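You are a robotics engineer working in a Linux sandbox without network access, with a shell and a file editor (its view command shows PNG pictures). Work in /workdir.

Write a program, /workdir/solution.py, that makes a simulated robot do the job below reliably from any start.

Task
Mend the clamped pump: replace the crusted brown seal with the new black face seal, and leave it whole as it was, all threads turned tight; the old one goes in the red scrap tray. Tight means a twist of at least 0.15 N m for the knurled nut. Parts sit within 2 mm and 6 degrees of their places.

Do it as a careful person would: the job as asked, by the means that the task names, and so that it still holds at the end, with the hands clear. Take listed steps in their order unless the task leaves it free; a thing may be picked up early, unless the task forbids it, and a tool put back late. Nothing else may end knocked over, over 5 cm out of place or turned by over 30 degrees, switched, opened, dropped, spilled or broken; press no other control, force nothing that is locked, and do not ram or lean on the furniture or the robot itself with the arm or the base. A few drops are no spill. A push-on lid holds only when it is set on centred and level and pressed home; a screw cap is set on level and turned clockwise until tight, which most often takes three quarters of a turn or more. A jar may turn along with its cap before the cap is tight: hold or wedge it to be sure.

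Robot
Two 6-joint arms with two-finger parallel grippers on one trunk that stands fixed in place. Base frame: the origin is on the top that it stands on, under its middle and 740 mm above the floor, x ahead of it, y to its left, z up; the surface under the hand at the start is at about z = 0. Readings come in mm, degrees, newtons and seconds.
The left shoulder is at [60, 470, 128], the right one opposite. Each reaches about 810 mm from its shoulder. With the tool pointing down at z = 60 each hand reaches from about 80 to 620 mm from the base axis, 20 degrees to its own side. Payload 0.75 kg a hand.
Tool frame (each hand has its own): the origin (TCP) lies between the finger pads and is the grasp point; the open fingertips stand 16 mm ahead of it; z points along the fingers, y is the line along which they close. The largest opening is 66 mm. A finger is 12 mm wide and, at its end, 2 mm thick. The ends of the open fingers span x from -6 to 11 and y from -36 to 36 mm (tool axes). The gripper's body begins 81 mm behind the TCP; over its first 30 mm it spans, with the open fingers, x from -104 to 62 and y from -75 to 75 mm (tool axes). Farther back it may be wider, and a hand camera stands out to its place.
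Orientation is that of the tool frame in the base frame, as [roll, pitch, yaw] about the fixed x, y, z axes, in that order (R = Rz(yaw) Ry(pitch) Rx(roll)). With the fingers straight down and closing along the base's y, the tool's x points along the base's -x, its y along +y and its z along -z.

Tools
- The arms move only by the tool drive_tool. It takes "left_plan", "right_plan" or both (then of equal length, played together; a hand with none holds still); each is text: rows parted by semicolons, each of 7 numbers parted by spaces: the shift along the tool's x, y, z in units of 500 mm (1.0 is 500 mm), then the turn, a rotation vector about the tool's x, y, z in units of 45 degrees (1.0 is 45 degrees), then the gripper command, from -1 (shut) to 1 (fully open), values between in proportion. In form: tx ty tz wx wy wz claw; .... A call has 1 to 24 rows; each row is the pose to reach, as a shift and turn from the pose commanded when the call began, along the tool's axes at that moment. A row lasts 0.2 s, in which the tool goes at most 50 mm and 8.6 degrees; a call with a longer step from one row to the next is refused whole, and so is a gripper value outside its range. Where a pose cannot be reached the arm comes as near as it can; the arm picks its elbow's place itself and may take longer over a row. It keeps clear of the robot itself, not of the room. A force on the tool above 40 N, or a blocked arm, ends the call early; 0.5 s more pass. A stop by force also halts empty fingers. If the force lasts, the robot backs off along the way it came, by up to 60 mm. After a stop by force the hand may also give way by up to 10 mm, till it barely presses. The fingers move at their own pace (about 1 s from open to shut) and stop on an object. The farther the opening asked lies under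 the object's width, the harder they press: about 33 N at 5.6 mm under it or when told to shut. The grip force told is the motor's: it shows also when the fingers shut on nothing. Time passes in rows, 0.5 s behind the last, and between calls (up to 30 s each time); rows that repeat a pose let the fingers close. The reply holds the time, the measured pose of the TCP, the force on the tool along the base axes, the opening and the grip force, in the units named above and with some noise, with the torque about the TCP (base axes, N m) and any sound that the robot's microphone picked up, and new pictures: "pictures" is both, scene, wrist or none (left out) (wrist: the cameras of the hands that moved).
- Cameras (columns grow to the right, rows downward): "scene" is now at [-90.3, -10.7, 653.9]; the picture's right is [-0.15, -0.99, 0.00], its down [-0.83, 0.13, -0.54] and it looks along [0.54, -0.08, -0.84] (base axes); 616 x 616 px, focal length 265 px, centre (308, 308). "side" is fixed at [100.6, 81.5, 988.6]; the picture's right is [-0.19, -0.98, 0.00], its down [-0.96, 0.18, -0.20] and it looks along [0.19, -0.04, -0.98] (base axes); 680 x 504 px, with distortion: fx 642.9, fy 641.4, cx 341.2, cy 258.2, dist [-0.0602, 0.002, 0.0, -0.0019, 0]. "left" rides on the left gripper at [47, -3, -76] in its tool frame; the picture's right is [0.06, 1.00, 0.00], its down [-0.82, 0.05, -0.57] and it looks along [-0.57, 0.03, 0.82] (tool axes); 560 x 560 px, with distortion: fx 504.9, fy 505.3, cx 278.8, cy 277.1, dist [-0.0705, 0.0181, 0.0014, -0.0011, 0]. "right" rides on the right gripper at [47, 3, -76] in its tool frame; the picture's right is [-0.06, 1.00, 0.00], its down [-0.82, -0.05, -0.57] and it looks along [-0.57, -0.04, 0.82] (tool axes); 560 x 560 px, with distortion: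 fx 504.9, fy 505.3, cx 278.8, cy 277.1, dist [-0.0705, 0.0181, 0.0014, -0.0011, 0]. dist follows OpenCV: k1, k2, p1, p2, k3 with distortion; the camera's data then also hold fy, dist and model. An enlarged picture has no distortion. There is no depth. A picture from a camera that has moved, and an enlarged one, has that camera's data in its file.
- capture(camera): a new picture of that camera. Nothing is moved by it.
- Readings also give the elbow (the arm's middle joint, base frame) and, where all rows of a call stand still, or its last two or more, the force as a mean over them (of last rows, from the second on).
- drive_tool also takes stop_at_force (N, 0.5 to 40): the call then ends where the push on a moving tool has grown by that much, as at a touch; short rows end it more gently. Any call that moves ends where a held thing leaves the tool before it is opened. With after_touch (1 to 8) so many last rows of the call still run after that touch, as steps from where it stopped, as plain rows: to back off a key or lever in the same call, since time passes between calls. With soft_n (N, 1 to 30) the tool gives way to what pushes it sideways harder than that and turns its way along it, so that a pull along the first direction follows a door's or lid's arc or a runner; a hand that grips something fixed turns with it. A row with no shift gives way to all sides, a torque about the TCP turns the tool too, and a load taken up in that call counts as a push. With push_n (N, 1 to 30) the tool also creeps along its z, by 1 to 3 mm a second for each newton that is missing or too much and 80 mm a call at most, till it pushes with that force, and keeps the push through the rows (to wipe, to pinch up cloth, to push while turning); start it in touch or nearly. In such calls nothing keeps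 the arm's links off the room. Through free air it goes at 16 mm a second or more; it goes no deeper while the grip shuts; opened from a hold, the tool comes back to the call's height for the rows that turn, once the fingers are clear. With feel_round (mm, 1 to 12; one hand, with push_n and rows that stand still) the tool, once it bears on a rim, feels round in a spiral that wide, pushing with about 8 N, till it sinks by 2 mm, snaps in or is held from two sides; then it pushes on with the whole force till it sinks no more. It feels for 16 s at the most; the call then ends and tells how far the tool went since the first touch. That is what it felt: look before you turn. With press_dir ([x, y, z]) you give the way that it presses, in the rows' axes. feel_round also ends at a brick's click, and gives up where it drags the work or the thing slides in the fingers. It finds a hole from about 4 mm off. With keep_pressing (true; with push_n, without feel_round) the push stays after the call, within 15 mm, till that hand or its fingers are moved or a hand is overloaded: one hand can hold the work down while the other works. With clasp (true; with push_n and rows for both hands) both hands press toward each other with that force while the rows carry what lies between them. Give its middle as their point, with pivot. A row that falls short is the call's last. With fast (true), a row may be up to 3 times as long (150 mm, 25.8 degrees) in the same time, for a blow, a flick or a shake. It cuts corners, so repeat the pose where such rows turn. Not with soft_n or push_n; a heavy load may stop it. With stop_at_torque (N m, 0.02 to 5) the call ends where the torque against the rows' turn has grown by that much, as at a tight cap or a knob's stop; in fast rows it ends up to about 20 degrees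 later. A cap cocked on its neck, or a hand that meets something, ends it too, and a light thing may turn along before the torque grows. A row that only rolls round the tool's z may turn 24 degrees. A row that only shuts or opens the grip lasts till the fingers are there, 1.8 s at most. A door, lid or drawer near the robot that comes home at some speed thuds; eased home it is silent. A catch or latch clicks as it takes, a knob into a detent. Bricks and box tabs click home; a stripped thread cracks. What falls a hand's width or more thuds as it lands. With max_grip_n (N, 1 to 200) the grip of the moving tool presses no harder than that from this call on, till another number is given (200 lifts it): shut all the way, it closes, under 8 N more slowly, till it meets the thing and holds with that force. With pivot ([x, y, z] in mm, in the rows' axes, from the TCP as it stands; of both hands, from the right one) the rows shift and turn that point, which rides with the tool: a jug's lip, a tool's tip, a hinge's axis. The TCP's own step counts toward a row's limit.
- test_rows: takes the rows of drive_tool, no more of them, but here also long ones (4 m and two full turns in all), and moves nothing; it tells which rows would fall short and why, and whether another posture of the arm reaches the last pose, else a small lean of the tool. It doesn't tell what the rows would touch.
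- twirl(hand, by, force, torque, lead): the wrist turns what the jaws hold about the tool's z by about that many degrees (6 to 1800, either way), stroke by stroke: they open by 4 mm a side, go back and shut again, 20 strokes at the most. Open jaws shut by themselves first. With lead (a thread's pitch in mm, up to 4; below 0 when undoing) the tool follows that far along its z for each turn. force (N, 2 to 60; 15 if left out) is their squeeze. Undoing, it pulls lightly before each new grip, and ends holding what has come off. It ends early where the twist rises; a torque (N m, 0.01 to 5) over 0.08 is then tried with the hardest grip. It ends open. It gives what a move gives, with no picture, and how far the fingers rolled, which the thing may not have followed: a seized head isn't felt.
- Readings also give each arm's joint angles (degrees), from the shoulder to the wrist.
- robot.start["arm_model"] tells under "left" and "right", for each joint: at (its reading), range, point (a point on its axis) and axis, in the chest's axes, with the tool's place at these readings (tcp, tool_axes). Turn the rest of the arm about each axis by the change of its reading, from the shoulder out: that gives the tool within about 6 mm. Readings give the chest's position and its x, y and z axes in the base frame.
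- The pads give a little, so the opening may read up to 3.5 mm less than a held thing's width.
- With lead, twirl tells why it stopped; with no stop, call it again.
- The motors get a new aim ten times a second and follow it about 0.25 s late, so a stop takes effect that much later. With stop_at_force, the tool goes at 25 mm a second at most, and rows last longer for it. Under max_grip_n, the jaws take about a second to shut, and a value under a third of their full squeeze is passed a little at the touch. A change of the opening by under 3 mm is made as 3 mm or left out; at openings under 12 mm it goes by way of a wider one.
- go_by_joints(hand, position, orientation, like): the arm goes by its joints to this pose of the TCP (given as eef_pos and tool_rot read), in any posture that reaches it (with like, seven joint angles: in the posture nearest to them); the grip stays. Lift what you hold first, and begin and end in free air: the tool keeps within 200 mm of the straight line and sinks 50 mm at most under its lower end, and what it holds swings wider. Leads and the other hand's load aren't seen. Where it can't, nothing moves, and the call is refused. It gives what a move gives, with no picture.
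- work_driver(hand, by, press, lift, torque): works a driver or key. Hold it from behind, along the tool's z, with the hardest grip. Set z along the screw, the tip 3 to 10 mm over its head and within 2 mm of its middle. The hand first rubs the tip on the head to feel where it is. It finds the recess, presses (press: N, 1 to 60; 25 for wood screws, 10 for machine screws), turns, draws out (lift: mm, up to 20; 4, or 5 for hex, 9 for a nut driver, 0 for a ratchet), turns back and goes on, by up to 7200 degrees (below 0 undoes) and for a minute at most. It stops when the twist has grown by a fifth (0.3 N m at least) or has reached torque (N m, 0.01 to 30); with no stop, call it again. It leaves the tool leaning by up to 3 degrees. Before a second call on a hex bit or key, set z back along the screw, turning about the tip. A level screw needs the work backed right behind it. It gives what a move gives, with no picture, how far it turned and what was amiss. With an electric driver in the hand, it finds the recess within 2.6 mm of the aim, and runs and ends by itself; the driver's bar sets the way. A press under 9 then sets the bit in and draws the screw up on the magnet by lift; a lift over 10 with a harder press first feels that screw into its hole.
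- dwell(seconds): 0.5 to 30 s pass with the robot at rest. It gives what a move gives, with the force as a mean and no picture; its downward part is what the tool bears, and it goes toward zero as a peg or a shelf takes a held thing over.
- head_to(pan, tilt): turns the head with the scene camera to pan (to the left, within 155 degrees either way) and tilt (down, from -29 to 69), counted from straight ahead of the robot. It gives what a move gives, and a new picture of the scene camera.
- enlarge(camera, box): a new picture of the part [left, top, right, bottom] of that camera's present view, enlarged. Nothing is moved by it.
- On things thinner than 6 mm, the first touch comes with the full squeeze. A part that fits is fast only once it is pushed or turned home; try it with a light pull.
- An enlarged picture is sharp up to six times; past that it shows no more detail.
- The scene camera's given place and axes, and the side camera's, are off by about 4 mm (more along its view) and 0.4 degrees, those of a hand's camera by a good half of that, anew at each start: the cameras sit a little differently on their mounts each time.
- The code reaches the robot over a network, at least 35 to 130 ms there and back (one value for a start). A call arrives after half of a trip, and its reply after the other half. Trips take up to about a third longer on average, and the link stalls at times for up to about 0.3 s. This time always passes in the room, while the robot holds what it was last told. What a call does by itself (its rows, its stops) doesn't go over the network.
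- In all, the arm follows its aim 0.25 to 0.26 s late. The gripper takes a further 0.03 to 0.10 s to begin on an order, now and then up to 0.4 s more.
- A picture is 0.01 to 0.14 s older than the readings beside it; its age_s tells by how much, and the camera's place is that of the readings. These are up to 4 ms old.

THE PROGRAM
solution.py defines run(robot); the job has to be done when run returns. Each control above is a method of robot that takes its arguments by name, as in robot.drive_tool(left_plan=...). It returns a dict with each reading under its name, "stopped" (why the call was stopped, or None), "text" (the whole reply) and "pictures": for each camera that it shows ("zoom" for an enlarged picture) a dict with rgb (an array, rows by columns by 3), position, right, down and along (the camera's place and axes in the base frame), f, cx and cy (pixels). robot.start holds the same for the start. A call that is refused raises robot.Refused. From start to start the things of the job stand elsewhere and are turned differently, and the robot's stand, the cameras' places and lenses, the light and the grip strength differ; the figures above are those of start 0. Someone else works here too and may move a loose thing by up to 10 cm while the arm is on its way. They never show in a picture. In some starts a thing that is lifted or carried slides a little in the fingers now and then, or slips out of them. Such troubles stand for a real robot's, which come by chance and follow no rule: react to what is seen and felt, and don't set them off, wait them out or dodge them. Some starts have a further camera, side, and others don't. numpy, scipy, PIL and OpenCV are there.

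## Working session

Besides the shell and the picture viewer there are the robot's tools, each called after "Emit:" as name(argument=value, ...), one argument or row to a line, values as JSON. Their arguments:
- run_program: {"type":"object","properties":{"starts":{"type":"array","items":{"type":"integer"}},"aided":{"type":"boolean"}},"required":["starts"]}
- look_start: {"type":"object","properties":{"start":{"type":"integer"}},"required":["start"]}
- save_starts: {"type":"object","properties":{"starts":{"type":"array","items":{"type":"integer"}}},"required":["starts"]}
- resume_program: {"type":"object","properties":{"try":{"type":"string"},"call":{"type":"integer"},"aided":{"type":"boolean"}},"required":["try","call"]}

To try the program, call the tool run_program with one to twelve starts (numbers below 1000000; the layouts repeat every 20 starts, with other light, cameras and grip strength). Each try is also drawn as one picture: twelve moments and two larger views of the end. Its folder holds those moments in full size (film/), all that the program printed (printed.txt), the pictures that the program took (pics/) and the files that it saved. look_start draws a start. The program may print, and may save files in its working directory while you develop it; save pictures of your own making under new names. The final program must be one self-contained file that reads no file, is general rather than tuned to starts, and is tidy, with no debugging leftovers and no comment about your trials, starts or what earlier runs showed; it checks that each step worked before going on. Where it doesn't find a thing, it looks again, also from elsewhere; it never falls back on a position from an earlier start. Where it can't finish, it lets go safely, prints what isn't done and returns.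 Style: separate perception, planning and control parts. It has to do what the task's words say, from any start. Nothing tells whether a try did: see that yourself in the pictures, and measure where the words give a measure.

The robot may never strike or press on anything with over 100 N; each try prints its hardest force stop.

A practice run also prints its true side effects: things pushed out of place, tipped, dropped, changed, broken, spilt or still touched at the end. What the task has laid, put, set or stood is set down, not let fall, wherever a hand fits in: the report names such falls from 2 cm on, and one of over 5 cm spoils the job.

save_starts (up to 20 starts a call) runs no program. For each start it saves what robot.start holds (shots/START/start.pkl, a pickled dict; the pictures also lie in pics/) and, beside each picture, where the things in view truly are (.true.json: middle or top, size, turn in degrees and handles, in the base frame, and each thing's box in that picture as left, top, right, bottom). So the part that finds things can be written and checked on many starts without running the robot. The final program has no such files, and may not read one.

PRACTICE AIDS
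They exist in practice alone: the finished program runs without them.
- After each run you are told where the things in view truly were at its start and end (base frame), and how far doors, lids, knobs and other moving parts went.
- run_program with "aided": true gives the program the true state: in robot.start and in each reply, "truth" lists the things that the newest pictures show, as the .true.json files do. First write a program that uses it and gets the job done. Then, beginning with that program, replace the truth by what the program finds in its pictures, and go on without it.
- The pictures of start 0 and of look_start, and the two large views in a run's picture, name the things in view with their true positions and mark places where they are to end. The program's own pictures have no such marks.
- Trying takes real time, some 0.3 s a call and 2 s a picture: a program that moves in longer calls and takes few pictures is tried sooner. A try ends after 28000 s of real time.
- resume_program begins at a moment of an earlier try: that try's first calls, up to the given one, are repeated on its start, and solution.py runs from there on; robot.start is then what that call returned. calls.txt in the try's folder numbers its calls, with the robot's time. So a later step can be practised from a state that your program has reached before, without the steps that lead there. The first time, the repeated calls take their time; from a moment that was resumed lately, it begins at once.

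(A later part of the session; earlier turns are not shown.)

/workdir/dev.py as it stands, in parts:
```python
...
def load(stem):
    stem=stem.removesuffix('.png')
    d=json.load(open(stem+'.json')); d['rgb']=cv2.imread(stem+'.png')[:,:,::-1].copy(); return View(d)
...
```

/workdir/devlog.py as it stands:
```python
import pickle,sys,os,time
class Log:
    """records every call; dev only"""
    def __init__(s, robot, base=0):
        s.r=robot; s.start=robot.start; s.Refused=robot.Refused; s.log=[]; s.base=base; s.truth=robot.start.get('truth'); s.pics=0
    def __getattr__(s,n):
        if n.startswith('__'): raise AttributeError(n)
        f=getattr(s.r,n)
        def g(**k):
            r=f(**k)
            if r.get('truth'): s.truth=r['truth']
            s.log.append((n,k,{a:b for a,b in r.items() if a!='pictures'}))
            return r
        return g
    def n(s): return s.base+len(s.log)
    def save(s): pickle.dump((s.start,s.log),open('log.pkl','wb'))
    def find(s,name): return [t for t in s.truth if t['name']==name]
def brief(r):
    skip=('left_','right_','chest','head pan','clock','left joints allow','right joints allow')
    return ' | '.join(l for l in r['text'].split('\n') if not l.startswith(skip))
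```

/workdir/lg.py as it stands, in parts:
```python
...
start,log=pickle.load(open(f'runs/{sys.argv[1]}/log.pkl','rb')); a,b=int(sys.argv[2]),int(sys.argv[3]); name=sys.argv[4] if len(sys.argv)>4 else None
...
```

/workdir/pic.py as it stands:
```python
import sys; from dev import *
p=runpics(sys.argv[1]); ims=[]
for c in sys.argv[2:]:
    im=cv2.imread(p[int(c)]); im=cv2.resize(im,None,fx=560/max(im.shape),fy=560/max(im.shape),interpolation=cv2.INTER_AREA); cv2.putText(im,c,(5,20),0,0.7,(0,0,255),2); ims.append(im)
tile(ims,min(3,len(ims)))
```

```bash
cd /workdir; grep -h -n -B3 -A1 TROUBLE runs/022_start40/notes.txt | cut -c1-170 | head -60; echo; grep -A200 "STEP put_on \['housing" runs/022_start44/notes.txt | cut -c1-150 | grep -v '  at ' | head -120
```

```text
262-399 648       regard housing 0.89 229 [-0.02 -0.02 -0.04  0.01  0.04 -0.08]
263-399 648   held housing [ 8.94  0.11 57.37] tilt 0.3 w 26.2
264-399 648       fix open 0.95 19 [-0.74  0.35  1.55  0.13  0.33  0.42]
265:399 648 TROUBLE the left hand doesn't make out the pump
266-401 654   at left [240. 159.  73.] [ 0.   1.2 -1.5]
--
278-426 692       regard housing 0.91 235 [-0.03  0.02 -0.07  0.03  0.03 -0.06]
279-426 692   held housing [ 8.98  0.19 58.37] tilt 0.1 w 26.2
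280-426 692       fix open 0.95 19 [-0.69  0.4   1.29  0.15  0.14  0.37]
281:426 692 TROUBLE the left hand doesn't make out the pump
282-427 697   at left [180.  19.  74.] [-0.3  0.9 -2.7]
--
286-438 712  plan housing left 2.0 final from [181.08  19.5    0.  ] to [332.98   4.66  74.  ] az -75 -60 tilt 8
287-439 718   at left [181.  19. 101.] [-1.2 -3.7  1.7]
288-440 718       locate housing 0.09 38 [  7.91 -16.78  12.63  -0.39  -1.01  -6.28]
289:440 718 TROUBLE the housing is not where it was
290-441 722   at left [260. 380. 291.] [-0.3 -1.9  2.5]
--
300-459 747       regard housing 0.91 227 [-0.04 -0.06  0.   -0.04  0.06 -0.08]
301-459 747   held housing [ 9.55  0.2  58.98] tilt 0.1 w 26.2
302-459 747       fix open 1.0 16 [-0.12  0.61  0.23 -0.07  0.15 -0.41]
303:459 747 TROUBLE the left hand doesn't make out the pump
304-461 753   at left [200. 119.  75.] [-2.9  2.7 -3. ]
--
316-483 788       regard housing 0.9 234 [-0.05 -0.03 -0.03 -0.03  0.06 -0.09]
317-483 788   held housing [ 8.61  0.18 58.12] tilt 0.1 w 26.2
318-483 788       fix open 1.0 21 [-1.27  0.31  1.42  0.23  0.45  0.29]
319:483 788 TROUBLE the left hand doesn't make out the pump
320:483 788 TROUBLE it didn't work in several tries
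321-485 795   at left [340. 260.  74.] [-1.7 -0.4  0.3]

392 645 STEP put_on ['housing']
395 650  plan housing right 0.0 final from [140.89 -38.43   0.04] to [286.03 -48.54  74.  ] az 75 60 tilt 0
397 655       locate housing 0.8 297 [1.29 0.03 0.02 0.04 0.2  0.04]
399 657       locate housing 0.79 310 [-0.13 -0.01  0.1   0.04  0.1  -0.04]
406 668   grip 26.4 33.0 11
408 670       regard housing 0.76 209 [-0.08 -0.04  0.04 -0.01 -0.1  -0.22]
408 670       regard housing 0.76 209 [-0.08 -0.04  0.04 -0.01 -0.1  -0.22]
408 670       regard housing 0.77 210 [ 0. -0.  0. -0. -0. -0.]
408 670   held housing [ 2.23 -0.04 57.88] tilt 0.1 w 26.4
410 675       regard housing 0.79 216 [ 0.01 -0.09  0.08 -0.07 -0.01  0.08]
410 675       regard housing 0.79 216 [ 0.01 -0.09  0.08 -0.07 -0.02  0.08]
410 675       regard housing 0.79 216 [-0. -0. -0. -0.  0. -0.]
410 675   held housing [ 2.3  -0.09 57.8 ] tilt 0.2 w 26.4
410 675       fix open 0.98 64 [ 0.56 -0.55  0.03 -0.22 -0.09  0.03]
412 678       regard housing 0.8 219 [ 0.04  0.07  0.02  0.08 -0.05  0.07]
412 678       regard housing 0.8 219 [ 0.04  0.07  0.02  0.08 -0.05  0.07]
412 678       regard housing 0.8 219 [-0.  0.  0.  0.  0.  0.]
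412 678   held housing [ 2.22 -0.09 57.78] tilt 0.1 w 26.4
412 678       fix open 0.98 56 [-0.12 -0.24  0.13 -0.21 -0.02 -0.09]
412 678 TROUBLE the right hand doesn't make out the pump
419 693   lower -2.6 [ 0.3   1.53 -2.56  1.19 -0.28 -0.59] [-1.0, -5.7, 24.0]
426 702       find_part housing 0.89 448 [ 5.74  1.07  1.7  -0.15 -0.28 16.07]
426 702  plan housing right 0.0 final from [ 138.72 -178.04    0.  ] to [286.03 -48.54  74.  ] az 76 60 tilt 0
428 707       locate housing 0.79 316 [ 1.2  -0.63 -0.73  0.11  0.08  0.03]
430 709       locate housing 0.8 312 [ 0.08  0.02 -0.02  0.14  0.07 -0.03]
432 713   grip 26.4 33.0 5
434 714       regard housing 0.76 208 [ 0.14 -0.13  0.15  0.05 -0.33 -0.06]
434 714       regard housing 0.77 209 [ 0.14 -0.13  0.16  0.04 -0.33 -0.06]
434 714       regard housing 0.77 209 [-0.  0. -0.  0.  0.  0.]
434 714   held housing [ 2.47 -0.26 57.35] tilt 0.2 w 26.4
436 720       regard housing 0.81 219 [ 0.03 -0.08  0.04 -0.07 -0.04  0.07]
436 720   held housing [ 2.53 -0.32 57.3 ] tilt 0.1 w 26.4
436 720       fix open 1.0 47 [-0.19 -0.14  1.11 -0.21 -0.05 -0.07]
436 720 TROUBLE the right hand doesn't make out the pump
441 730   lower 1.1 [-1.02 -0.75  1.11  0.02  0.02  0.14] [-0.5, -3.3, 1.6]
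448 739       find_part housing 0.86 427 [ 5.53  1.7   1.8  -0.09 -0.33 15.61]
448 739  plan housing right 0.0 final from [137.53 -40.46   0.  ] to [286.03 -48.54  74.  ] az 76 60 tilt 0
450 745       locate housing 0.81 308 [ 1.1  -0.81  0.65  0.07  0.14 -0.03]
452 746       locate housing 0.78 303 [-0.01 -0.1  -0.03  0.05  0.16  0.06]
455 752   grip 26.4 33.0 11
457 753       regard housing 0.75 205 [-0.23  0.07 -0.15  0.02 -0.15 -0.19]
457 753       regard housing 0.75 205 [-0.23  0.07 -0.15  0.02 -0.16 -0.19]
457 753       regard housing 0.75 205 [-0.  0. -0.  0.  0.  0.]
457 753   held housing [ 1.7  -0.24 58.25] tilt 0.4 w 26.4
459 758       regard housing 0.82 222 [ 0.03 -0.09  0.09 -0.07 -0.05  0.05]
459 758   held housing [ 1.76 -0.32 58.16] tilt 0.1 w 26.4
459 758       fix open 1.0 53 [-0.24 -0.24  0.54 -0.26 -0.03 -0.11]
459 758 TROUBLE the right hand doesn't make out the pump
465 772   lower -0.5 [-0.1   0.02 -0.54  0.66  0.13 -0.34] [-2.0, -5.4, 14.4]
472 780       find_part housing 0.89 449 [ 5.8   1.03  1.63 -0.16 -0.31 15.64]
472 780  plan housing right 0.0 final from [ 118.85 -178.9     0.  ] to [286.03 -48.54  74.  ] az 76 60 tilt 0
474 785       locate housing 0.79 291 [ 1.48 -0.85 -0.46  0.08  0.08  0.12]
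476 787       locate housing 0.79 301 [ 0.12 -0.26  0.08 -0.   -0.01 -0.11]
478 791   grip 26.4 33.2 9
480 793       regard housing 0.79 217 [-0.35  0.27 -0.16  0.02  0.04 -0.18]
480 793       regard housing 0.79 216 [-0.35  0.28 -0.17  0.02  0.04 -0.18]
480 793       regard housing 0.79 217 [ 0. -0. -0.  0. -0. -0.]
480 793   held housing [ 2.31 -0.05 58.39] tilt 0.4 w 26.4
482 798       regard housing 0.81 220 [ 0.03 -0.17  0.03 -0.14 -0.03 -0.02]
482 798   held housing [ 2.44 -0.16 58.36] tilt 0.7 w 26.4
482 798       fix open 0.98 65 [ 0.2  -0.53  0.7  -0.24 -0.11 -0.08]
484 800       regard housing 0.81 221 [ 0.02  0.09  0.03  0.11 -0.04  0.11]
484 800   held housing [ 2.36 -0.13 58.33] tilt 0.3 w 26.4
484 800       fix open 0.97 70 [ 0.14  0.2   0.43 -0.14 -0.04 -0.07]
491 809       regard housing 0.81 220 [ 0.01  0.    0.01  0.01 -0.01  0.05]
491 809   held housing [ 2.35 -0.14 58.32] tilt 0.2 w 26.4
491 809       fix open 0.97 69 [-0.19 -0.24  0.36 -0.15  0.03 -0.1 ]
493 811       regard housing 0.81 219 [-0.01 -0.02 -0.01 -0.02  0.01  0.  ]
493 811   held housing [ 2.37 -0.15 58.33] tilt 0.1 w 26.4
493 811       fix open 0.97 63 [-0.15 -0.28  0.41 -0.19  0.08 -0.1 ]
495 813       regard housing 0.8 218 [-0.01  0.03  0.01  0.03  0.02  0.11]
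495 813       regard housing 0.8 218 [-0.01  0.03  0.01  0.03  0.02  0.11]
495 813       regard housing 0.8 218 [-0.  0. -0.  0.  0.  0.]
495 813   held housing [ 2.35 -0.12 58.32] tilt 0.1 w 26.4
495 813       fix open 0.8 76 [-0.02 -0.2   0.4  -0.02 -0.07  0.03]
502 822       regard housing 0.79 215 [ 0.01 -0.02  0.02 -0.02 -0.02  0.05]
502 822       regard housing 0.79 215 [ 0.01 -0.02  0.02 -0.01 -0.02  0.05]
502 822       regard housing 0.79 215 [-0.  0.  0. -0.  0.  0.]
502 822   held housing [ 2.36 -0.14 58.31] tilt 0.1 w 26.4
502 822       fix open 0.83 77 [-0.03 -0.12  0.03 -0.04 -0.    0.05]
505 825       regard housing 0.8 217 [ 0.01 -0.03  0.01 -0.02 -0.02 -0.  ]
505 825       regard housing 0.8 217 [ 0.02 -0.03  0.01 -0.02 -0.02 -0.  ]
505 825       regard housing 0.8 217 [ 0. -0.  0. -0. -0. -0.]
505 825   held housing [ 2.37 -0.17 58.29] tilt 0.1 w 26.4
505 825       fix open 0.88 78 [-0.27 -0.51  0.11 -0.22  0.09 -0.08]
512 834       regard housing 0.79 214 [ 0.01 -0.01 -0.01 -0.02 -0.01  0.1 ]
512 834       regard housing 0.79 214 [ 0.01 -0.01 -0.01 -0.02 -0.01  0.1 ]
512 834       regard housing 0.79 214 [-0. -0. -0. -0.  0. -0.]
512 834   held housing [ 2.38 -0.18 58.3 ] tilt 0.1 w 26.4
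512 834       fix open 0.87 77 [ 0.24  0.27  0.25  0.02 -0.05  0.03]
518 844   lower -0.1 [ 0.25 -0.29 -0.06  0.48 -0.28 -0.35] [-5.3, -9.7, -3.9]
519 845   press 6 [287.38 -46.84 132.23] 0.7 [-1.3, -2.3, 8.4]
520 846   press 10 [287.38 -46.94 132.15] 0.7 [6.0, 9.6, 18.7]
524 851       fix body 0.75 380 [ 0.29 -0.1  -0.46  0.02  0.03  0.06]
524 851       locate housing 0.75 261 [-0.18 -0.17 -0.02 -0.48  0.43  0.5 ]
524 851 STEP put_on ['left nut']
527 855  plan left nut left 0.9 final from [200.45  80.26  -0.26] to [286.11  -2.54 112.  ] az -45 -75 tilt 8
529 860       locate nut 0.9 123 [ 0.77  0.55 -0.87 -0.13 -0.6   0.03]
531 862       locate nut 0.86 116 [-0.08 -0.25  0.23 -0.05 -0.64 -0.01]
533 865   grip 19.4 32.7 -30
535 867       regard nut 0.88 78 [-0.35  0.18 -0.3  -0.35  0.49  0.  ]
535 867   held left nut [ 3.76 -0.05 20.38] tilt 0.8 w 19.4
538 873       regard nut 0.9 81 [ 0.11  0.05  0.01 -0.06 -0.77 -0.03]
538 873   held left nut [ 3.78  0.07 20.37] tilt 0.8 w 19.4
538 873       fix body 0.79 298 [-0.27  0.17  1.02  0.24 -0.02  0.04]
540 875       regard nut 0.9 80 [ 0.02 -0.16 -0.19 -0.18 -0.13 -0.05]
540 875   held left nut [ 3.65  0.05 20.58] tilt 0.5 w 19.4
540 875       fix body 0.78 307 [-0.25 -0.14 -0.22  0.13  0.02 -0.  ]
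547 883       regard nut 0.88 78 [ 0.03 -0.05 -0.04 -0.05 -0.26 -0.04]
547 883   held left nut [ 3.6   0.07 20.63] tilt 0.4 w 19.4
547 883       fix body 0.78 307 [ 0.24  0.01  0.43  0.07 -0.01  0.02]
554 892       regard nut 0.89 80 [ 0.02  0.13  0.11  0.18 -0.04  0.  ]
554 892   held left nut [ 3.7   0.13 20.5 ] tilt 0.3 w 19.4
554 892       fix body 0.78 316 [ 0.04  0.38 -0.84  0.08  0.01  0.05]
560 899       regard nut 0.89 80 [-0.01 -0.02 -0.01 -0.03  0.06  0.01]
560 899   held left nut [ 3.69  0.11 20.51] tilt 0.1 w 19.4
560 899       fix body 0.8 300 [-0.27 -0.31  0.12 -0.04  0.01 -0.03]
563 904   lower 4.7 [ 0.17  0.17  4.73 -0.26 -0.18  0.  ] [-3.4, 7.1, -3.0]
567 907       fix body 0.79 361 [ 0.15  0.09  0.13 -0.05  0.01  0.12]
567 907       locate nut 0.81 110 [-0.23  0.38  0.15 -0.25  0.27  0.07]
```

```bash
cd /workdir; python3 pic.py runs/022_start44 410 493 512; cp v/m.jpg v/a.jpg;  python3 pic.py runs/022_start40 399 440 459; python3 -c "
import cv2,numpy as np
cv2.imwrite('v/m.jpg',np.vstack([cv2.imread('v/a.jpg'),cv2.imread('v/m.jpg')]))"; for s in 42 45 46 47 43; do echo == $s; grep -B7 -A0 'TEXT.*\(stopped\|thud\)' runs/022_start$s/notes.txt | cut -c1-190; done
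```

```text
== 42
342 557   lower -0.7 [-0.59 -0.83 -0.74 -0.74 -0.34  0.06] [0.0, -1.0, 9.2]
343 558   press 6 [279.92 100.   116.61] 4.4 [5.1, -4.7, 17.1]
344 559   press 10 [279.92 100.   116.61] 4.4 [0.0, -1.6, 14.5]
345 560   press 14 [279.92  99.99 116.62] 4.4 [4.6, -5.4, 21.6]
346 561   press 18 [279.91 100.   116.61] 4.4 [6.9, -9.2, 27.1]
347 562   press 22 [279.92 100.   116.63] 4.5 [4.3, -7.8, 25.6]
348 563   press 26 [279.92 100.   116.63] 4.5 [8.4, -11.8, 36.2]
349 564    TEXT drive_tool stops so far: 1, the hardest at 40 N | stopped in row 2 (left hand): the force on the tool passed its limit at 40 N (the readings are from after the stop); the com
--
522 824       locate nut 0.97 131 [-0.05  0.08 -0.8  -0.31  0.22 -0.01]
522 824   gauge 0.71
523 826    TEXT drive_tool stops so far: 1, the hardest at 40 N
524 828    TEXT drive_tool stops so far: 1, the hardest at 40 N
524 828   grip 21.2 18.2 -154
525 829    TEXT drive_tool stops so far: 1, the hardest at 40 N
526 835    TEXT drive_tool stops so far: 1, the hardest at 40 N
527 838    TEXT drive_tool stops so far: 1, the hardest at 40 N | stopped in row 7 (left hand): the torque grew by the amount asked; the commanded pose is now the measured one
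528 838    TEXT go_by_joints stops so far: 1, the hardest at 40 N
529 839    TEXT drive_tool stops so far: 1, the hardest at 40 N
530 840    TEXT drive_tool stops so far: 1, the hardest at 40 N
531 842    TEXT drive_tool stops so far: 2, the hardest at 60 N | stopped in row 8 (left hand): the force on the tool passed its limit at 60 N (the readings are from after the stop); the com
--
538 854       locate nut 0.93 125 [ 0.48 -0.37 -0.9  -0.3  -0.53 -0.08]
539 856    TEXT drive_tool stops so far: 2, the hardest at 60 N
540 856       fix body 0.8 375 [ 0.03 -0.37 -0.02 -0.17 -0.04  0.1 ]
540 856       locate nut 0.95 127 [ 0.5  -0.27 -0.06  0.14 -0.43 -0.16]
541 858    TEXT drive_tool stops so far: 2, the hardest at 60 N
542 859    TEXT drive_tool stops so far: 2, the hardest at 60 N
542 859   grip 20.0 33.1 63
543 861    TEXT drive_tool stops so far: 2, the hardest at 60 N | stopped in row 5 (left hand): the held thing left the tool; the commanded pose is now the measured one
== 45
249 432       regard old 0.72 126 [-0.02 -0.02  0.08  0.03  0.01  0.  ]
249 432   held old seal [ 2.33 -0.05 16.55] tilt 2.0 w 20.0
251 438   at right [ 125. -274.   42.] [-0.  -1.2  0.2]
252 438       regard old 0.75 132 [ 0.26  0.13 -0.4   0.1  -0.63 -0.07]
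252 438       regard old 0.76 133 [ 0.31  0.14 -0.49  0.06 -0.79 -0.16]
252 438       regard old 0.74 131 [-0.02 -0.01  0.03  0.01  0.04 -0.05]
252 438   held old seal [ 2.04 -0.25 17.03] tilt 0.9 w 20.0
256 444    TEXT drive_tool stops so far: 1, the hardest at 40 N | stopped in row 4 (right hand): the force on the tool passed its limit at 40 N (the readings are from after the stop); the co
== 46
458 730   held housing [ 1.58  0.09 58.42] tilt 0.1 w 26.2
459 736   at left [234.  51. 178.] [ 0.2 -0.9  0.7]
460 736       regard housing 0.89 244 [-0.01  0.03  0.02  0.01  0.03 -0.1 ]
460 736   held housing [ 1.62  0.09 58.4 ] tilt 0.1 w 26.2
460 736       fix open 0.88 52 [ 0.7   0.83  0.5   0.1  -0.13  0.13]
460 736 TROUBLE the left hand doesn't make out the pump
462 742   at left [221. 238.  73.] [ 0.3  1.2 -1.1]
469 755    TEXT drive_tool stops so far: 1, the hardest at 41 N | stopped in row 8 (left hand): the force on the tool passed its limit at 41 N (the readings are from after the stop); the com
== 47
271 474       regard old 0.77 136 [-0.02 -0.03  0.08  0.02 -0.   -0.01]
271 474   held old seal [ 2.99 -0.19 15.7 ] tilt 2.1 w 19.8
273 481   at right [ 174. -278.   42.] [0.9 1.4 1. ]
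274 481       regard old 0.73 127 [ 0.19  0.09 -0.37  0.07 -0.35 -0.05]
274 481       regard old 0.74 129 [ 0.22  0.1  -0.54 -0.16 -0.25 -0.14]
274 481       regard old 0.73 127 [-0.02  0.01  0.11  0.22 -0.08 -0.06]
274 481   held old seal [ 2.77 -0.33 16.24] tilt 0.4 w 19.8
279 490    TEXT drive_tool stops so far: 1, the hardest at 40 N | stopped in row 5 (right hand): the force on the tool passed its limit at 40 N (the readings are from after the stop); the co
== 43
374 609  plan housing left 0.0 final from [199.66  39.19   0.  ] to [336.71 150.47  74.  ] az -75 -45 tilt 0
375 614   at left [200.  37. 100.] [-0.6  0.4 -0.4]
376 614       locate housing 0.87 312 [-0.13  0.27 -0.07  0.11 -0.02 -0.12]
378 616       locate housing 0.87 315 [ 0.44  0.28  0.25  0.09 -0.11  0.08]
380 619   grip 26.5 32.9 1
382 621       regard housing 0.94 248 [ 0.26  0.2   0.13 -0.02 -0.18  0.29]
382 621   held housing [ 2.48  0.21 58.4 ] tilt 0.3 w 26.5
383 624    TEXT drive_tool stopped in row 6 (left hand): the held thing left the tool; the commanded pose is now the measured one
```

View /workdir/v/m.jpg

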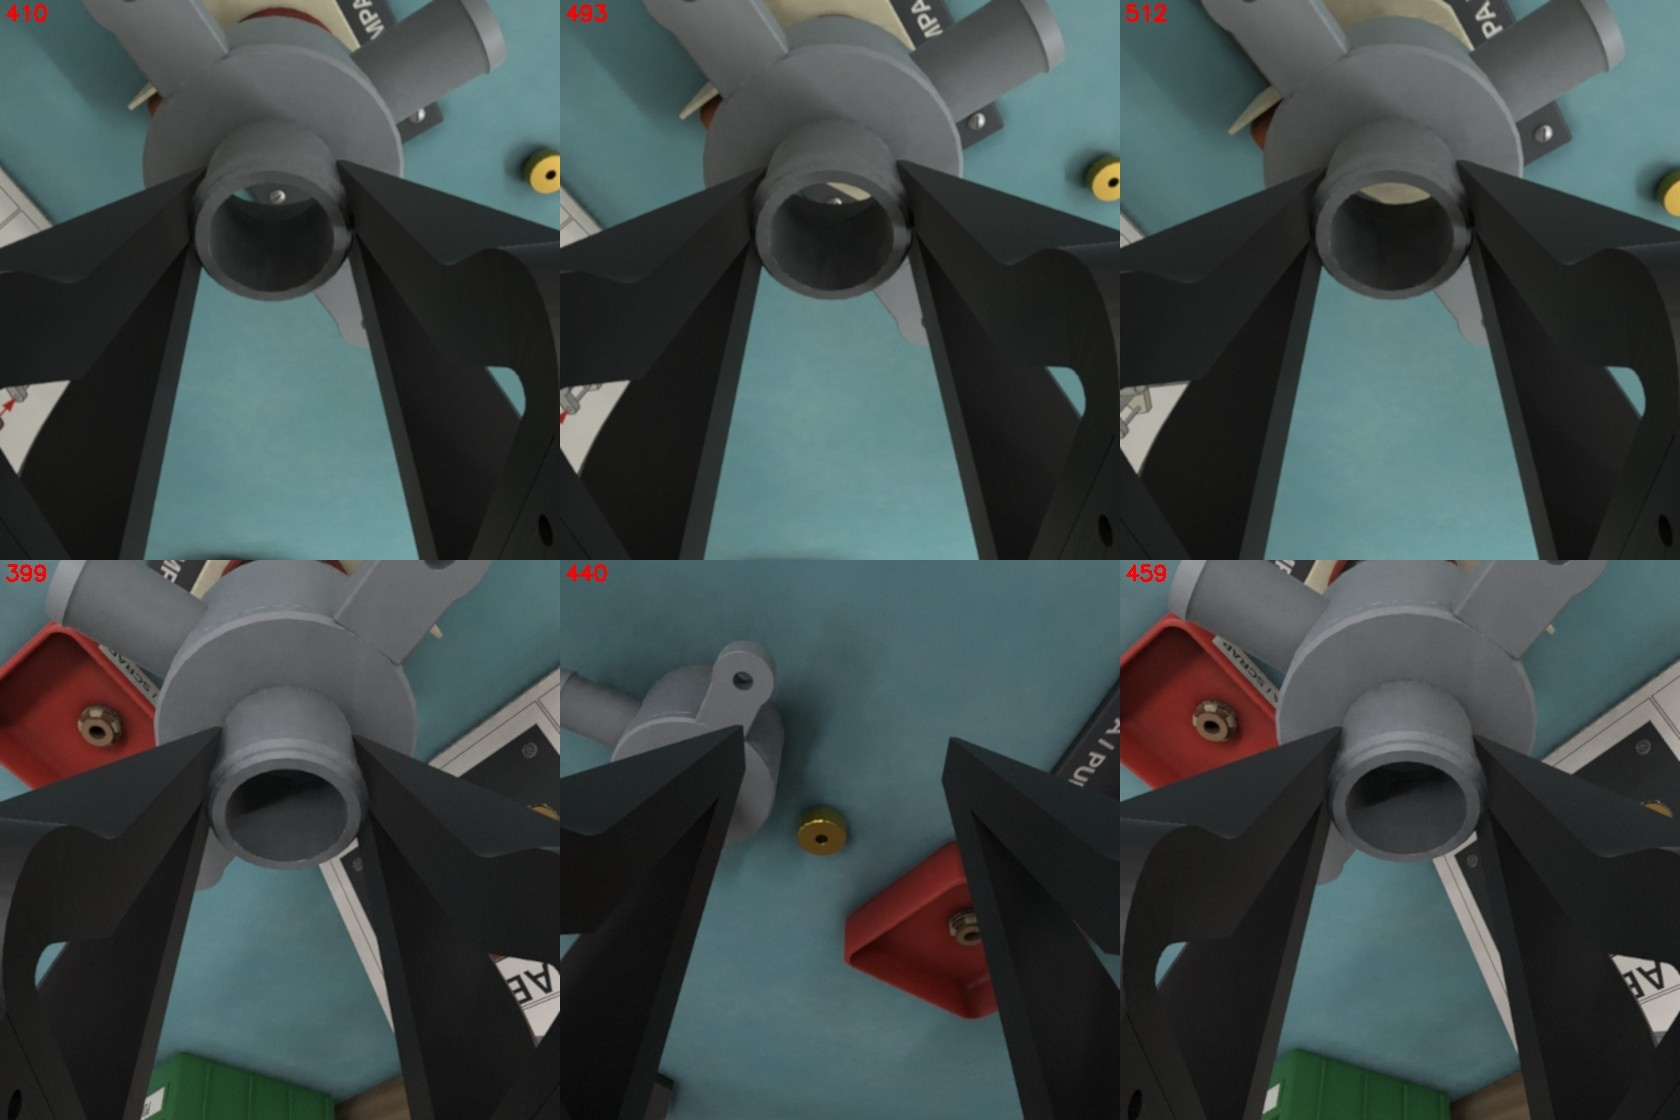

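```bash
cd /workdir; sed -i "s/skip=('left_',/skip=('stops so far','left_',/" devlog.py; cat lg.py; cat > lg2.py <<'E'
import sys; from dev import *
from g_arm import *
from devlog import brief
d=glob.glob('runs/'+sys.argv[1]+'*')[0]; start,log=pickle.load(open(d+'/log.pkl','rb'))
for i in range(int(sys.argv[2]),int(sys.argv[3])+1):
    n,k,r=log[i-1]
    side='left' if ('left_plan' in k or k.get('hand')=='left' or k.get('camera')=='left') else 'right'
    s=''
    if side+'_plan' in k:
        rows=np.array([[float(x) for x in row.split()] for row in k[side+'_plan'].split(';')]); s=f"{len(rows)}r {(rows[-1,:3]*500).round(1)} {(rows[-1,3:6]*45).round(1)}"
    if n in('capture','enlarge'): print(i,n); continue
    print(i,n[:5],s,'->',r[side+'_eef_pos'],r[side+'_tool_rot'],'F',r[side+'_force'],'w',r[side+'_gripper_width'],brief(r)[:60])
E
python3 lg2.py 022_start42 336 349; echo; python3 lg2.py 022_start42 521 533; echo; python3 lg2.py 022_start45 251 258; echo;  python3 lg2.py 022_start46 462 470; echo;  python3 lg2.py 022_start47 273 281
```

```text
import pickle,sys
sys.path.insert(0,'/workdir')
from devlog import brief
start,log=pickle.load(open(f'runs/{sys.argv[1]}/log.pkl','rb')); a,b=int(sys.argv[2]),int(sys.argv[3]); name=sys.argv[4] if len(sys.argv)>4 else None
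for i,(n,k,r) in list(enumerate(log))[a:b]:
    s='left' if 'left_plan' in k or k.get('hand')=='left' or k.get('camera')=='left' else 'right'
    t=[(t['centre'],t['yaw'],t['tilt']) for t in r.get('truth') or [] if t['name']==name]
    print(i,n,s[0],len(k.get(s+'_plan','').split(';')),r.get('clock'),r.get(s+'_eef_pos'),r.get(s+'_gripper_width'),r.get(s+'_force'),t,brief(r)[:150] if n!='capture' else '')
336 capture
337 drive 5r [0.2 0.  4.4] [ 0.1 -0.3 -0.1] -> [286.3, 105.2, 128.9] [-178.6, 2.0, 75.8] F [-1.4, 1.8, -2.3] w 11.6 
338 drive 5r [0.2 0.1 4.5] [ 0. -0.  0.] -> [287.8, 104.9, 126.9] [-178.7, 2.2, 75.8] F [2.9, -5.4, 3.8] w 11.6 
339 drive 6r [0.2 0.1 4.5] [ 0. -0.  0.] -> [287.3, 105.0, 121.7] [-178.8, 2.1, 75.8] F [-3.2, 5.4, -4.4] w 11.6 
340 drive 6r [0.2 0.1 4.5] [ 0. -0.  0.] -> [287.6, 104.7, 120.4] [-178.8, 2.2, 75.8] F [-0.1, 1.7, -0.2] w 11.6 
341 drive 7r [0.2 0.1 4.5] [ 0. -0.  0.] -> [287.3, 104.5, 116.9] [-179.0, 2.5, 75.9] F [-0.5, 0.5, 5.4] w 11.6 
342 drive 8r [0.2 0.1 4.5] [ 0. -0.  0.] -> [287.1, 104.3, 115.8] [-179.2, 2.7, 75.9] F [0.0, -1.0, 9.2] w 11.6 heard: snap
343 drive 3r [ 2.6 -3.5  7.3] [ 1.3  1.1 -0.1] -> [287.1, 104.3, 115.8] [-179.2, 2.7, 75.9] F [5.1, -4.7, 17.1] w 11.6 
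344 drive 2r [ 1.3 -1.   4.1] [ 0.5  0.5 -0. ] -> [287.1, 104.3, 115.8] [-179.2, 2.7, 75.9] F [0.0, -1.6, 14.5] w 11.6 
345 drive 2r [ 1.2 -1.   4.1] [ 0.5  0.5 -0. ] -> [287.1, 104.3, 115.8] [-179.3, 2.7, 75.9] F [4.6, -5.4, 21.6] w 11.6 
346 drive 2r [ 1.2 -0.9  4.1] [ 0.4  0.5 -0. ] -> [287.1, 104.3, 115.8] [-179.3, 2.7, 75.9] F [6.9, -9.2, 27.1] w 11.6 
347 drive 2r [ 1.2 -0.9  4.1] [ 0.4  0.4 -0. ] -> [287.1, 104.3, 115.8] [-179.4, 2.8, 75.9] F [4.3, -7.8, 25.6] w 11.6 
348 drive 2r [ 1.2 -0.9  4.1] [ 0.4  0.4 -0. ] -> [287.1, 104.3, 115.8] [-179.4, 2.8, 76.0] F [8.4, -11.8, 36.2] w 11.6 
349 drive 2r [ 1.1 -0.8  4.1] [ 0.5  0.5 -0.1] -> [287.0, 104.2, 115.7] [-179.4, 2.9, 76.0] F [-2.0, 1.2, -2.2] w 11.6 stopped in row 2 (left hand): the force on the tool passed i

521 drive 15r [0. 0. 0.] [-0.  -0.  50.2] -> [287.9, 151.9, 132.8] [179.3, 2.2, -80.1] F [2.1, -2.2, -1.3] w 30.8 
522 capture
523 drive 4r [-0.2  0.5  0.1] [-0.1 -0.1  0.9] -> [288.1, 152.2, 132.8] [179.5, 2.2, -79.8] F [2.8, -3.8, 2.4] w 30.8 
524 drive 2r [0. 0. 0.] [0. 0. 0.] -> [288.0, 152.2, 132.9] [179.4, 2.3, -80.3] F [-1.2, 0.9, -0.2] w 21.2 
525 drive 3r [-2.3  0.9 10.6] [-0.8 -1.6  0.3] -> [288.0, 152.3, 132.8] [179.4, 2.3, -80.3] F [4.0, -4.5, 14.7] w 21.2 
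526 drive 24r [0. 0. 0.] [   0.     0.  -120.5] -> [289.5, 153.6, 131.6] [-177.8, -0.8, 41.2] F [4.3, -4.7, 8.9] w 19.6 
527 drive 7r [0. 0. 0.] [ 0.   0.  69.9] -> [295.3, 149.1, 131.3] [-179.1, 0.2, -20.4] F [1.0, -0.2, 0.2] w 17.2 stopped in row 7 (left hand): the torque grew by the amount 
528 go_by  -> [295.5, 149.1, 131.3] [-179.1, 0.2, -20.1] F [1.3, -4.6, 1.0] w 16.8 
529 drive 1r [ 0.2 -0.1 -0. ] [-0.   0.  -0.3] -> [295.6, 149.1, 131.4] [-179.0, 0.1, -19.8] F [0.9, -0.2, -0.3] w 16.8 
530 drive 2r [0. 0. 0.] [0. 0. 0.] -> [296.1, 149.2, 131.7] [-178.9, 0.0, -19.9] F [-0.2, 0.3, -0.8] w 30.4 
531 drive 14r [0. 0. 0.] [ 0.   0.  59.4] -> [297.1, 172.7, 133.1] [178.3, -4.9, 113.3] F [-3.2, 5.1, -1.9] w 30.4 stopped in row 8 (left hand): the force on the tool passed i
532 go_by  -> [297.3, 172.9, 133.1] [178.3, -4.9, 113.2] F [1.0, -1.2, -1.7] w 30.4 
533 drive 18r [ 215.6   57.6 -138.2] [  3.7  -0.4 -68.2] -> [264.6, 381.4, 290.7] [178.6, -1.9, -178.4] F [0.3, -0.5, 0.6] w 30.4 

251 drive 1r [-2.4  0.  -3.9] [-0.1 -0.8  0.2] -> [121.2, -271.7, 40.3] [178.2, -0.8, -121.0] F [0.0, -1.3, -2.0] w 20.0 
252 capture
253 drive 6r [-0.4 -0.6 13.6] [-0.6  0.4 -0.1] -> [121.3, -270.2, 27.1] [177.5, -1.2, -120.9] F [-0.4, -0.6, -0.3] w 20.0 
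254 drive 5r [ 0.  -0.4  4.2] [0. 0. 0.] -> [121.6, -270.8, 22.2] [177.5, -1.4, -120.9] F [-1.5, -1.9, -1.9] w 20.0 
255 drive 5r [-0.1 -0.3  4.5] [ 0. -0.  0.] -> [121.9, -270.2, 20.6] [177.6, -1.2, -121.1] F [-0.8, -3.4, 15.1] w 19.9 
256 drive 6r [-0.1 -0.3  4.5] [ 0. -0.  0.] -> [122.0, -269.6, 20.2] [177.4, -0.7, -120.7] F [-1.8, -1.8, 4.6] w 19.8 stopped in row 4 (right hand): the force on the tool passed 
257 go_by  -> [122.1, -269.6, 20.3] [177.4, -0.8, -120.8] F [1.7, 2.4, 1.5] w 19.8 
258 drive 21r [-97.  -54.  -14.3] [  1.6   0.9 -30. ] -> [218.5, -214.2, 29.5] [178.4, -0.8, -90.6] F [0.8, -2.9, -2.2] w 19.8 

462 drive 1r [-2.3  0.1 -5.9] [-0.  -1.  -0.1] -> [224.2, 236.0, 73.0] [179.0, 0.4, 119.7] F [-2.2, -0.6, -2.1] w 26.2 
463 drive 5r [-0.2 -0.4  5.3] [0. 0. 0.] -> [224.8, 235.0, 68.3] [179.0, 0.3, 119.7] F [0.5, -0.7, -0.1] w 26.2 
464 drive 5r [ 0.  -0.1  4.5] [ 0. -0.  0.] -> [225.1, 234.7, 65.9] [179.0, 0.5, 119.7] F [1.3, -3.5, 1.9] w 26.2 
465 drive 6r [ 0.  -0.1  4.5] [ 0. -0.  0.] -> [225.0, 235.1, 60.0] [179.1, 0.5, 119.6] F [2.7, -3.1, 0.7] w 26.2 
466 drive 6r [ 0.  -0.1  4.5] [ 0. -0.  0.] -> [225.0, 234.5, 58.4] [179.0, 0.7, 119.7] F [-1.3, 2.3, 9.2] w 26.2 
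467 drive 7r [ 0.  -0.1  4.5] [ 0. -0.  0.] -> [225.5, 233.9, 57.2] [179.0, 1.2, 120.3] F [-2.7, 7.2, 15.7] w 26.0 
468 drive 8r [ 0.  -0.1  4.5] [ 0. -0.  0.] -> [225.8, 233.4, 55.6] [178.9, 1.8, 120.5] F [-4.8, 9.5, 15.6] w 26.0 
469 drive 9r [ 0.  -0.1  4.5] [ 0. -0.  0.] -> [226.0, 233.2, 55.3] [178.8, 1.9, 120.5] F [-0.6, 0.7, 0.9] w 26.0 stopped in row 8 (left hand): the force on the tool passed i
470 go_by  -> [225.9, 233.2, 55.3] [178.8, 1.9, 120.4] F [0.0, -0.3, -1.1] w 26.0 

273 drive 1r [-1.5  0.6  0.4] [ 0.   0.4 -0.1] -> [174.8, -270.9, 47.1] [179.0, 0.1, -120.8] F [2.4, 2.5, -0.1] w 19.8 
274 capture
275 drive 6r [ 0.7 -0.3 13.9] [-0.2 -0.1 -0.1] -> [173.3, -273.0, 32.2] [178.7, 0.3, -120.7] F [0.1, 1.8, -0.1] w 19.8 
276 drive 5r [-0.3 -0.2  4.8] [ 0. -0.  0.] -> [173.8, -272.1, 27.7] [178.8, 0.5, -120.6] F [-0.5, 2.1, 1.0] w 19.8 
277 drive 5r [ 0.  -0.1  4.6] [ 0. -0.  0.] -> [174.3, -271.2, 25.8] [178.8, 0.8, -121.2] F [0.7, -2.0, 14.3] w 19.8 
278 drive 6r [ 0.  -0.1  4.6] [ 0. -0.  0.] -> [174.6, -270.3, 24.4] [178.8, 1.4, -121.3] F [-2.7, -5.1, 25.6] w 19.8 
279 drive 8r [ 0.  -0.1  4.6] [ 0. -0.  0.] -> [175.0, -269.8, 24.2] [178.9, 1.8, -121.8] F [1.4, 0.1, 5.0] w 19.8 stopped in row 5 (right hand): the force on the tool passed 
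280 go_by  -> [175.2, -269.5, 24.3] [178.9, 1.8, -121.9] F [-1.6, -3.9, -0.4] w 19.8 
281 drive 19r [  36.2 -126.1 -277. ] [ 2.  -1.6 58.4] -> [262.8, -378.0, 295.9] [178.6, 2.0, 179.6] F [1.0, 1.3, -0.4] w 19.8 
```

```bash
cd /workdir; cat > lg3.py <<'E'
import sys; from dev import *
from g_arm import *
from devlog import brief
d=glob.glob('runs/'+sys.argv[1]+'*')[0]; start,log=pickle.load(open(d+'/log.pkl','rb'))
for i in range(int(sys.argv[2]),min(len(log),int(sys.argv[3]))+1):
    n,k,r=log[i-1]
    side='left' if ('left_plan' in k or k.get('hand')=='left' or k.get('camera')=='left') else 'right'
    s=''
    if side+'_plan' in k:
        rows=np.array([[float(x) for x in row.split()] for row in k[side+'_plan'].split(';')]); s=f"{len(rows)}r {(rows[-1,:3]*500).round(1)}"
    if n in('capture','enlarge'):
        print(i,n[:3],[(t['centre'],t['yaw'],t['tilt']) for t in r.get('truth') or [] if t['name'] in ('knurled nut','pump housing') and t['centre'][2]>50]); continue
    if len(sys.argv)>4 and r[side+'_grasp_force']<5: continue
    print(i,n[:5],s,r[side+'_eef_pos'],'j6',r[side+'_joint angles'][-1],'F',r[side+'_force'],'T',r[side+'_wrist_torque'][2],'w',r[side+'_gripper_width'],brief(r)[:50])
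E
python3 lg3.py 022_start42 478 530 g; grep gauge runs/022_start42/notes.txt | tail -9 | tr '\n' ';'
```

```text
479 cap [([272.0, 99.0, 105.0], -90.0, 0), ([285.0, 146.0, 122.0], -99.0, 0)]
481 drive 2r [0. 0. 0.] [288.1, 151.7, 136.8] j6 154.3 F [-1.1, 2.1, 0.4] T 0.01 w 20.0 
482 drive 3r [-2.   0.7 10.3] [288.2, 151.8, 136.8] j6 154.3 F [2.6, -3.4, 11.8] T 0.0 w 20.0 
483 drive 15r [0. 0. 0.] [287.9, 151.7, 136.1] j6 -154.4 F [0.4, -2.2, 6.8] T 0.09 w 19.6 
484 drive 2r [  1.6   0.8 -10. ] [287.8, 151.7, 136.1] j6 -154.8 F [-3.5, 4.3, -3.9] T -0.07 w 19.6 
487 cap [([272.0, 99.0, 105.0], -90.0, 0), ([285.0, 146.0, 121.0], -50.0, 0)]
489 drive 2r [0. 0. 0.] [288.1, 151.4, 136.3] j6 154.5 F [-0.6, 2.7, 0.2] T 0.03 w 20.4 
490 drive 3r [-1.9  0.9 10.5] [288.2, 151.4, 136.2] j6 154.5 F [2.9, -4.3, 10.0] T 0.01 w 20.0 
491 drive 15r [0. 0. 0.] [288.3, 151.8, 135.0] j6 -154.2 F [-1.1, 1.1, 2.8] T 0.06 w 20.0 
492 drive 1r [ 1.8  0.3 -9.5] [288.3, 151.7, 134.9] j6 -154.1 F [3.2, -4.6, 0.9] T 0.0 w 19.6 
495 cap [([272.0, 99.0, 105.0], -90.0, 0), ([285.0, 146.0, 121.0], -4.0, 0)]
499 drive 2r [0. 0. 0.] [288.1, 151.4, 135.2] j6 154.1 F [2.7, -3.6, 0.9] T 0.03 w 20.4 
500 drive 3r [-1.8  1.  10.3] [288.1, 151.3, 135.0] j6 154.1 F [4.0, -5.3, 10.4] T 0.02 w 20.0 
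501 drive 15r [0. 0. 0.] [288.3, 151.7, 134.1] j6 -154.2 F [1.5, -1.9, 3.6] T 0.01 w 20.0 
502 drive 1r [ 1.9  0.4 -9.6] [288.3, 151.6, 134.1] j6 -154.7 F [-2.5, 1.3, 0.7] T -0.05 w 19.6 
505 cap [([272.0, 99.0, 105.0], -90.0, 0), ([285.0, 146.0, 120.0], 41.0, 0)]
507 drive 2r [0. 0. 0.] [287.6, 152.1, 134.3] j6 154.6 F [2.9, -3.8, 3.2] T 0.04 w 20.8 
508 drive 3r [-2.5  1.  10.5] [287.6, 152.1, 134.3] j6 154.6 F [4.2, -4.7, 12.5] T 0.01 w 20.8 
509 drive 15r [0. 0. 0.] [287.6, 152.1, 133.6] j6 -154.5 F [0.1, 0.5, 7.2] T 0.07 w 20.4 
510 drive 2r [  1.8   0.8 -10. ] [287.6, 152.0, 133.6] j6 -154.8 F [-1.5, 1.7, 0.4] T -0.03 w 20.4 
513 cap [([272.0, 99.0, 105.0], -90.0, 0), ([285.0, 146.0, 119.0], 91.0, 0)]
515 drive 2r [0. 0. 0.] [287.8, 151.1, 133.8] j6 154.1 F [-2.3, 0.4, 1.1] T 0.01 w 20.8 
516 drive 3r [-1.6  1.3 10.6] [287.8, 151.2, 133.8] j6 154.1 F [3.3, -6.4, 12.8] T -0.01 w 20.8 
517 drive 24r [0. 0. 0.] [288.3, 152.2, 132.9] j6 -84.6 F [0.5, -2.0, 7.5] T 0.08 w 20.8 
518 drive 7r [0. 0. 0.] [288.3, 151.7, 132.9] j6 -154.3 F [2.7, -3.7, 10.4] T 0.02 w 20.8 
519 drive 2r [ 2.   0.  -9.9] [288.3, 151.6, 132.8] j6 -154.8 F [1.6, -0.8, -0.3] T -0.05 w 20.8 
522 cap [([272.0, 100.0, 105.0], -90.0, 0), ([285.0, 146.0, 118.0], 142.0, 0)]
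524 drive 2r [0. 0. 0.] [288.0, 152.2, 132.9] j6 154.4 F [-1.2, 0.9, -0.2] T -0.01 w 21.2 
525 drive 3r [-2.3  0.9 10.6] [288.0, 152.3, 132.8] j6 154.4 F [4.0, -4.5, 14.7] T 0.02 w 21.2 
526 drive 24r [0. 0. 0.] [289.5, 153.6, 131.6] j6 -84.3 F [4.3, -4.7, 8.9] T 0.18 w 19.6 
527 drive 7r [0. 0. 0.] [295.3, 149.1, 131.3] j6 -146.2 F [1.0, -0.2, 0.2] T 0.08 w 17.2 stopped in row 7 (left hand): the torque grew by t
528 go_by  [295.5, 149.1, 131.3] j6 -145.9 F [1.3, -4.6, 1.0] T 0.12 w 16.8 
529 drive 1r [ 0.2 -0.1 -0. ] [295.6, 149.1, 131.4] j6 -145.6 F [0.9, -0.2, -0.3] T 0.11 w 16.8 
145 256   gauge 4.13;462 720   gauge 5.46;471 736   gauge 5.05;479 749   gauge 4.09;487 764   gauge 3.68;495 777   gauge 2.62;505 794   gauge 2.08;513 807   gauge 1.51;522 824   gauge 0.71;
```

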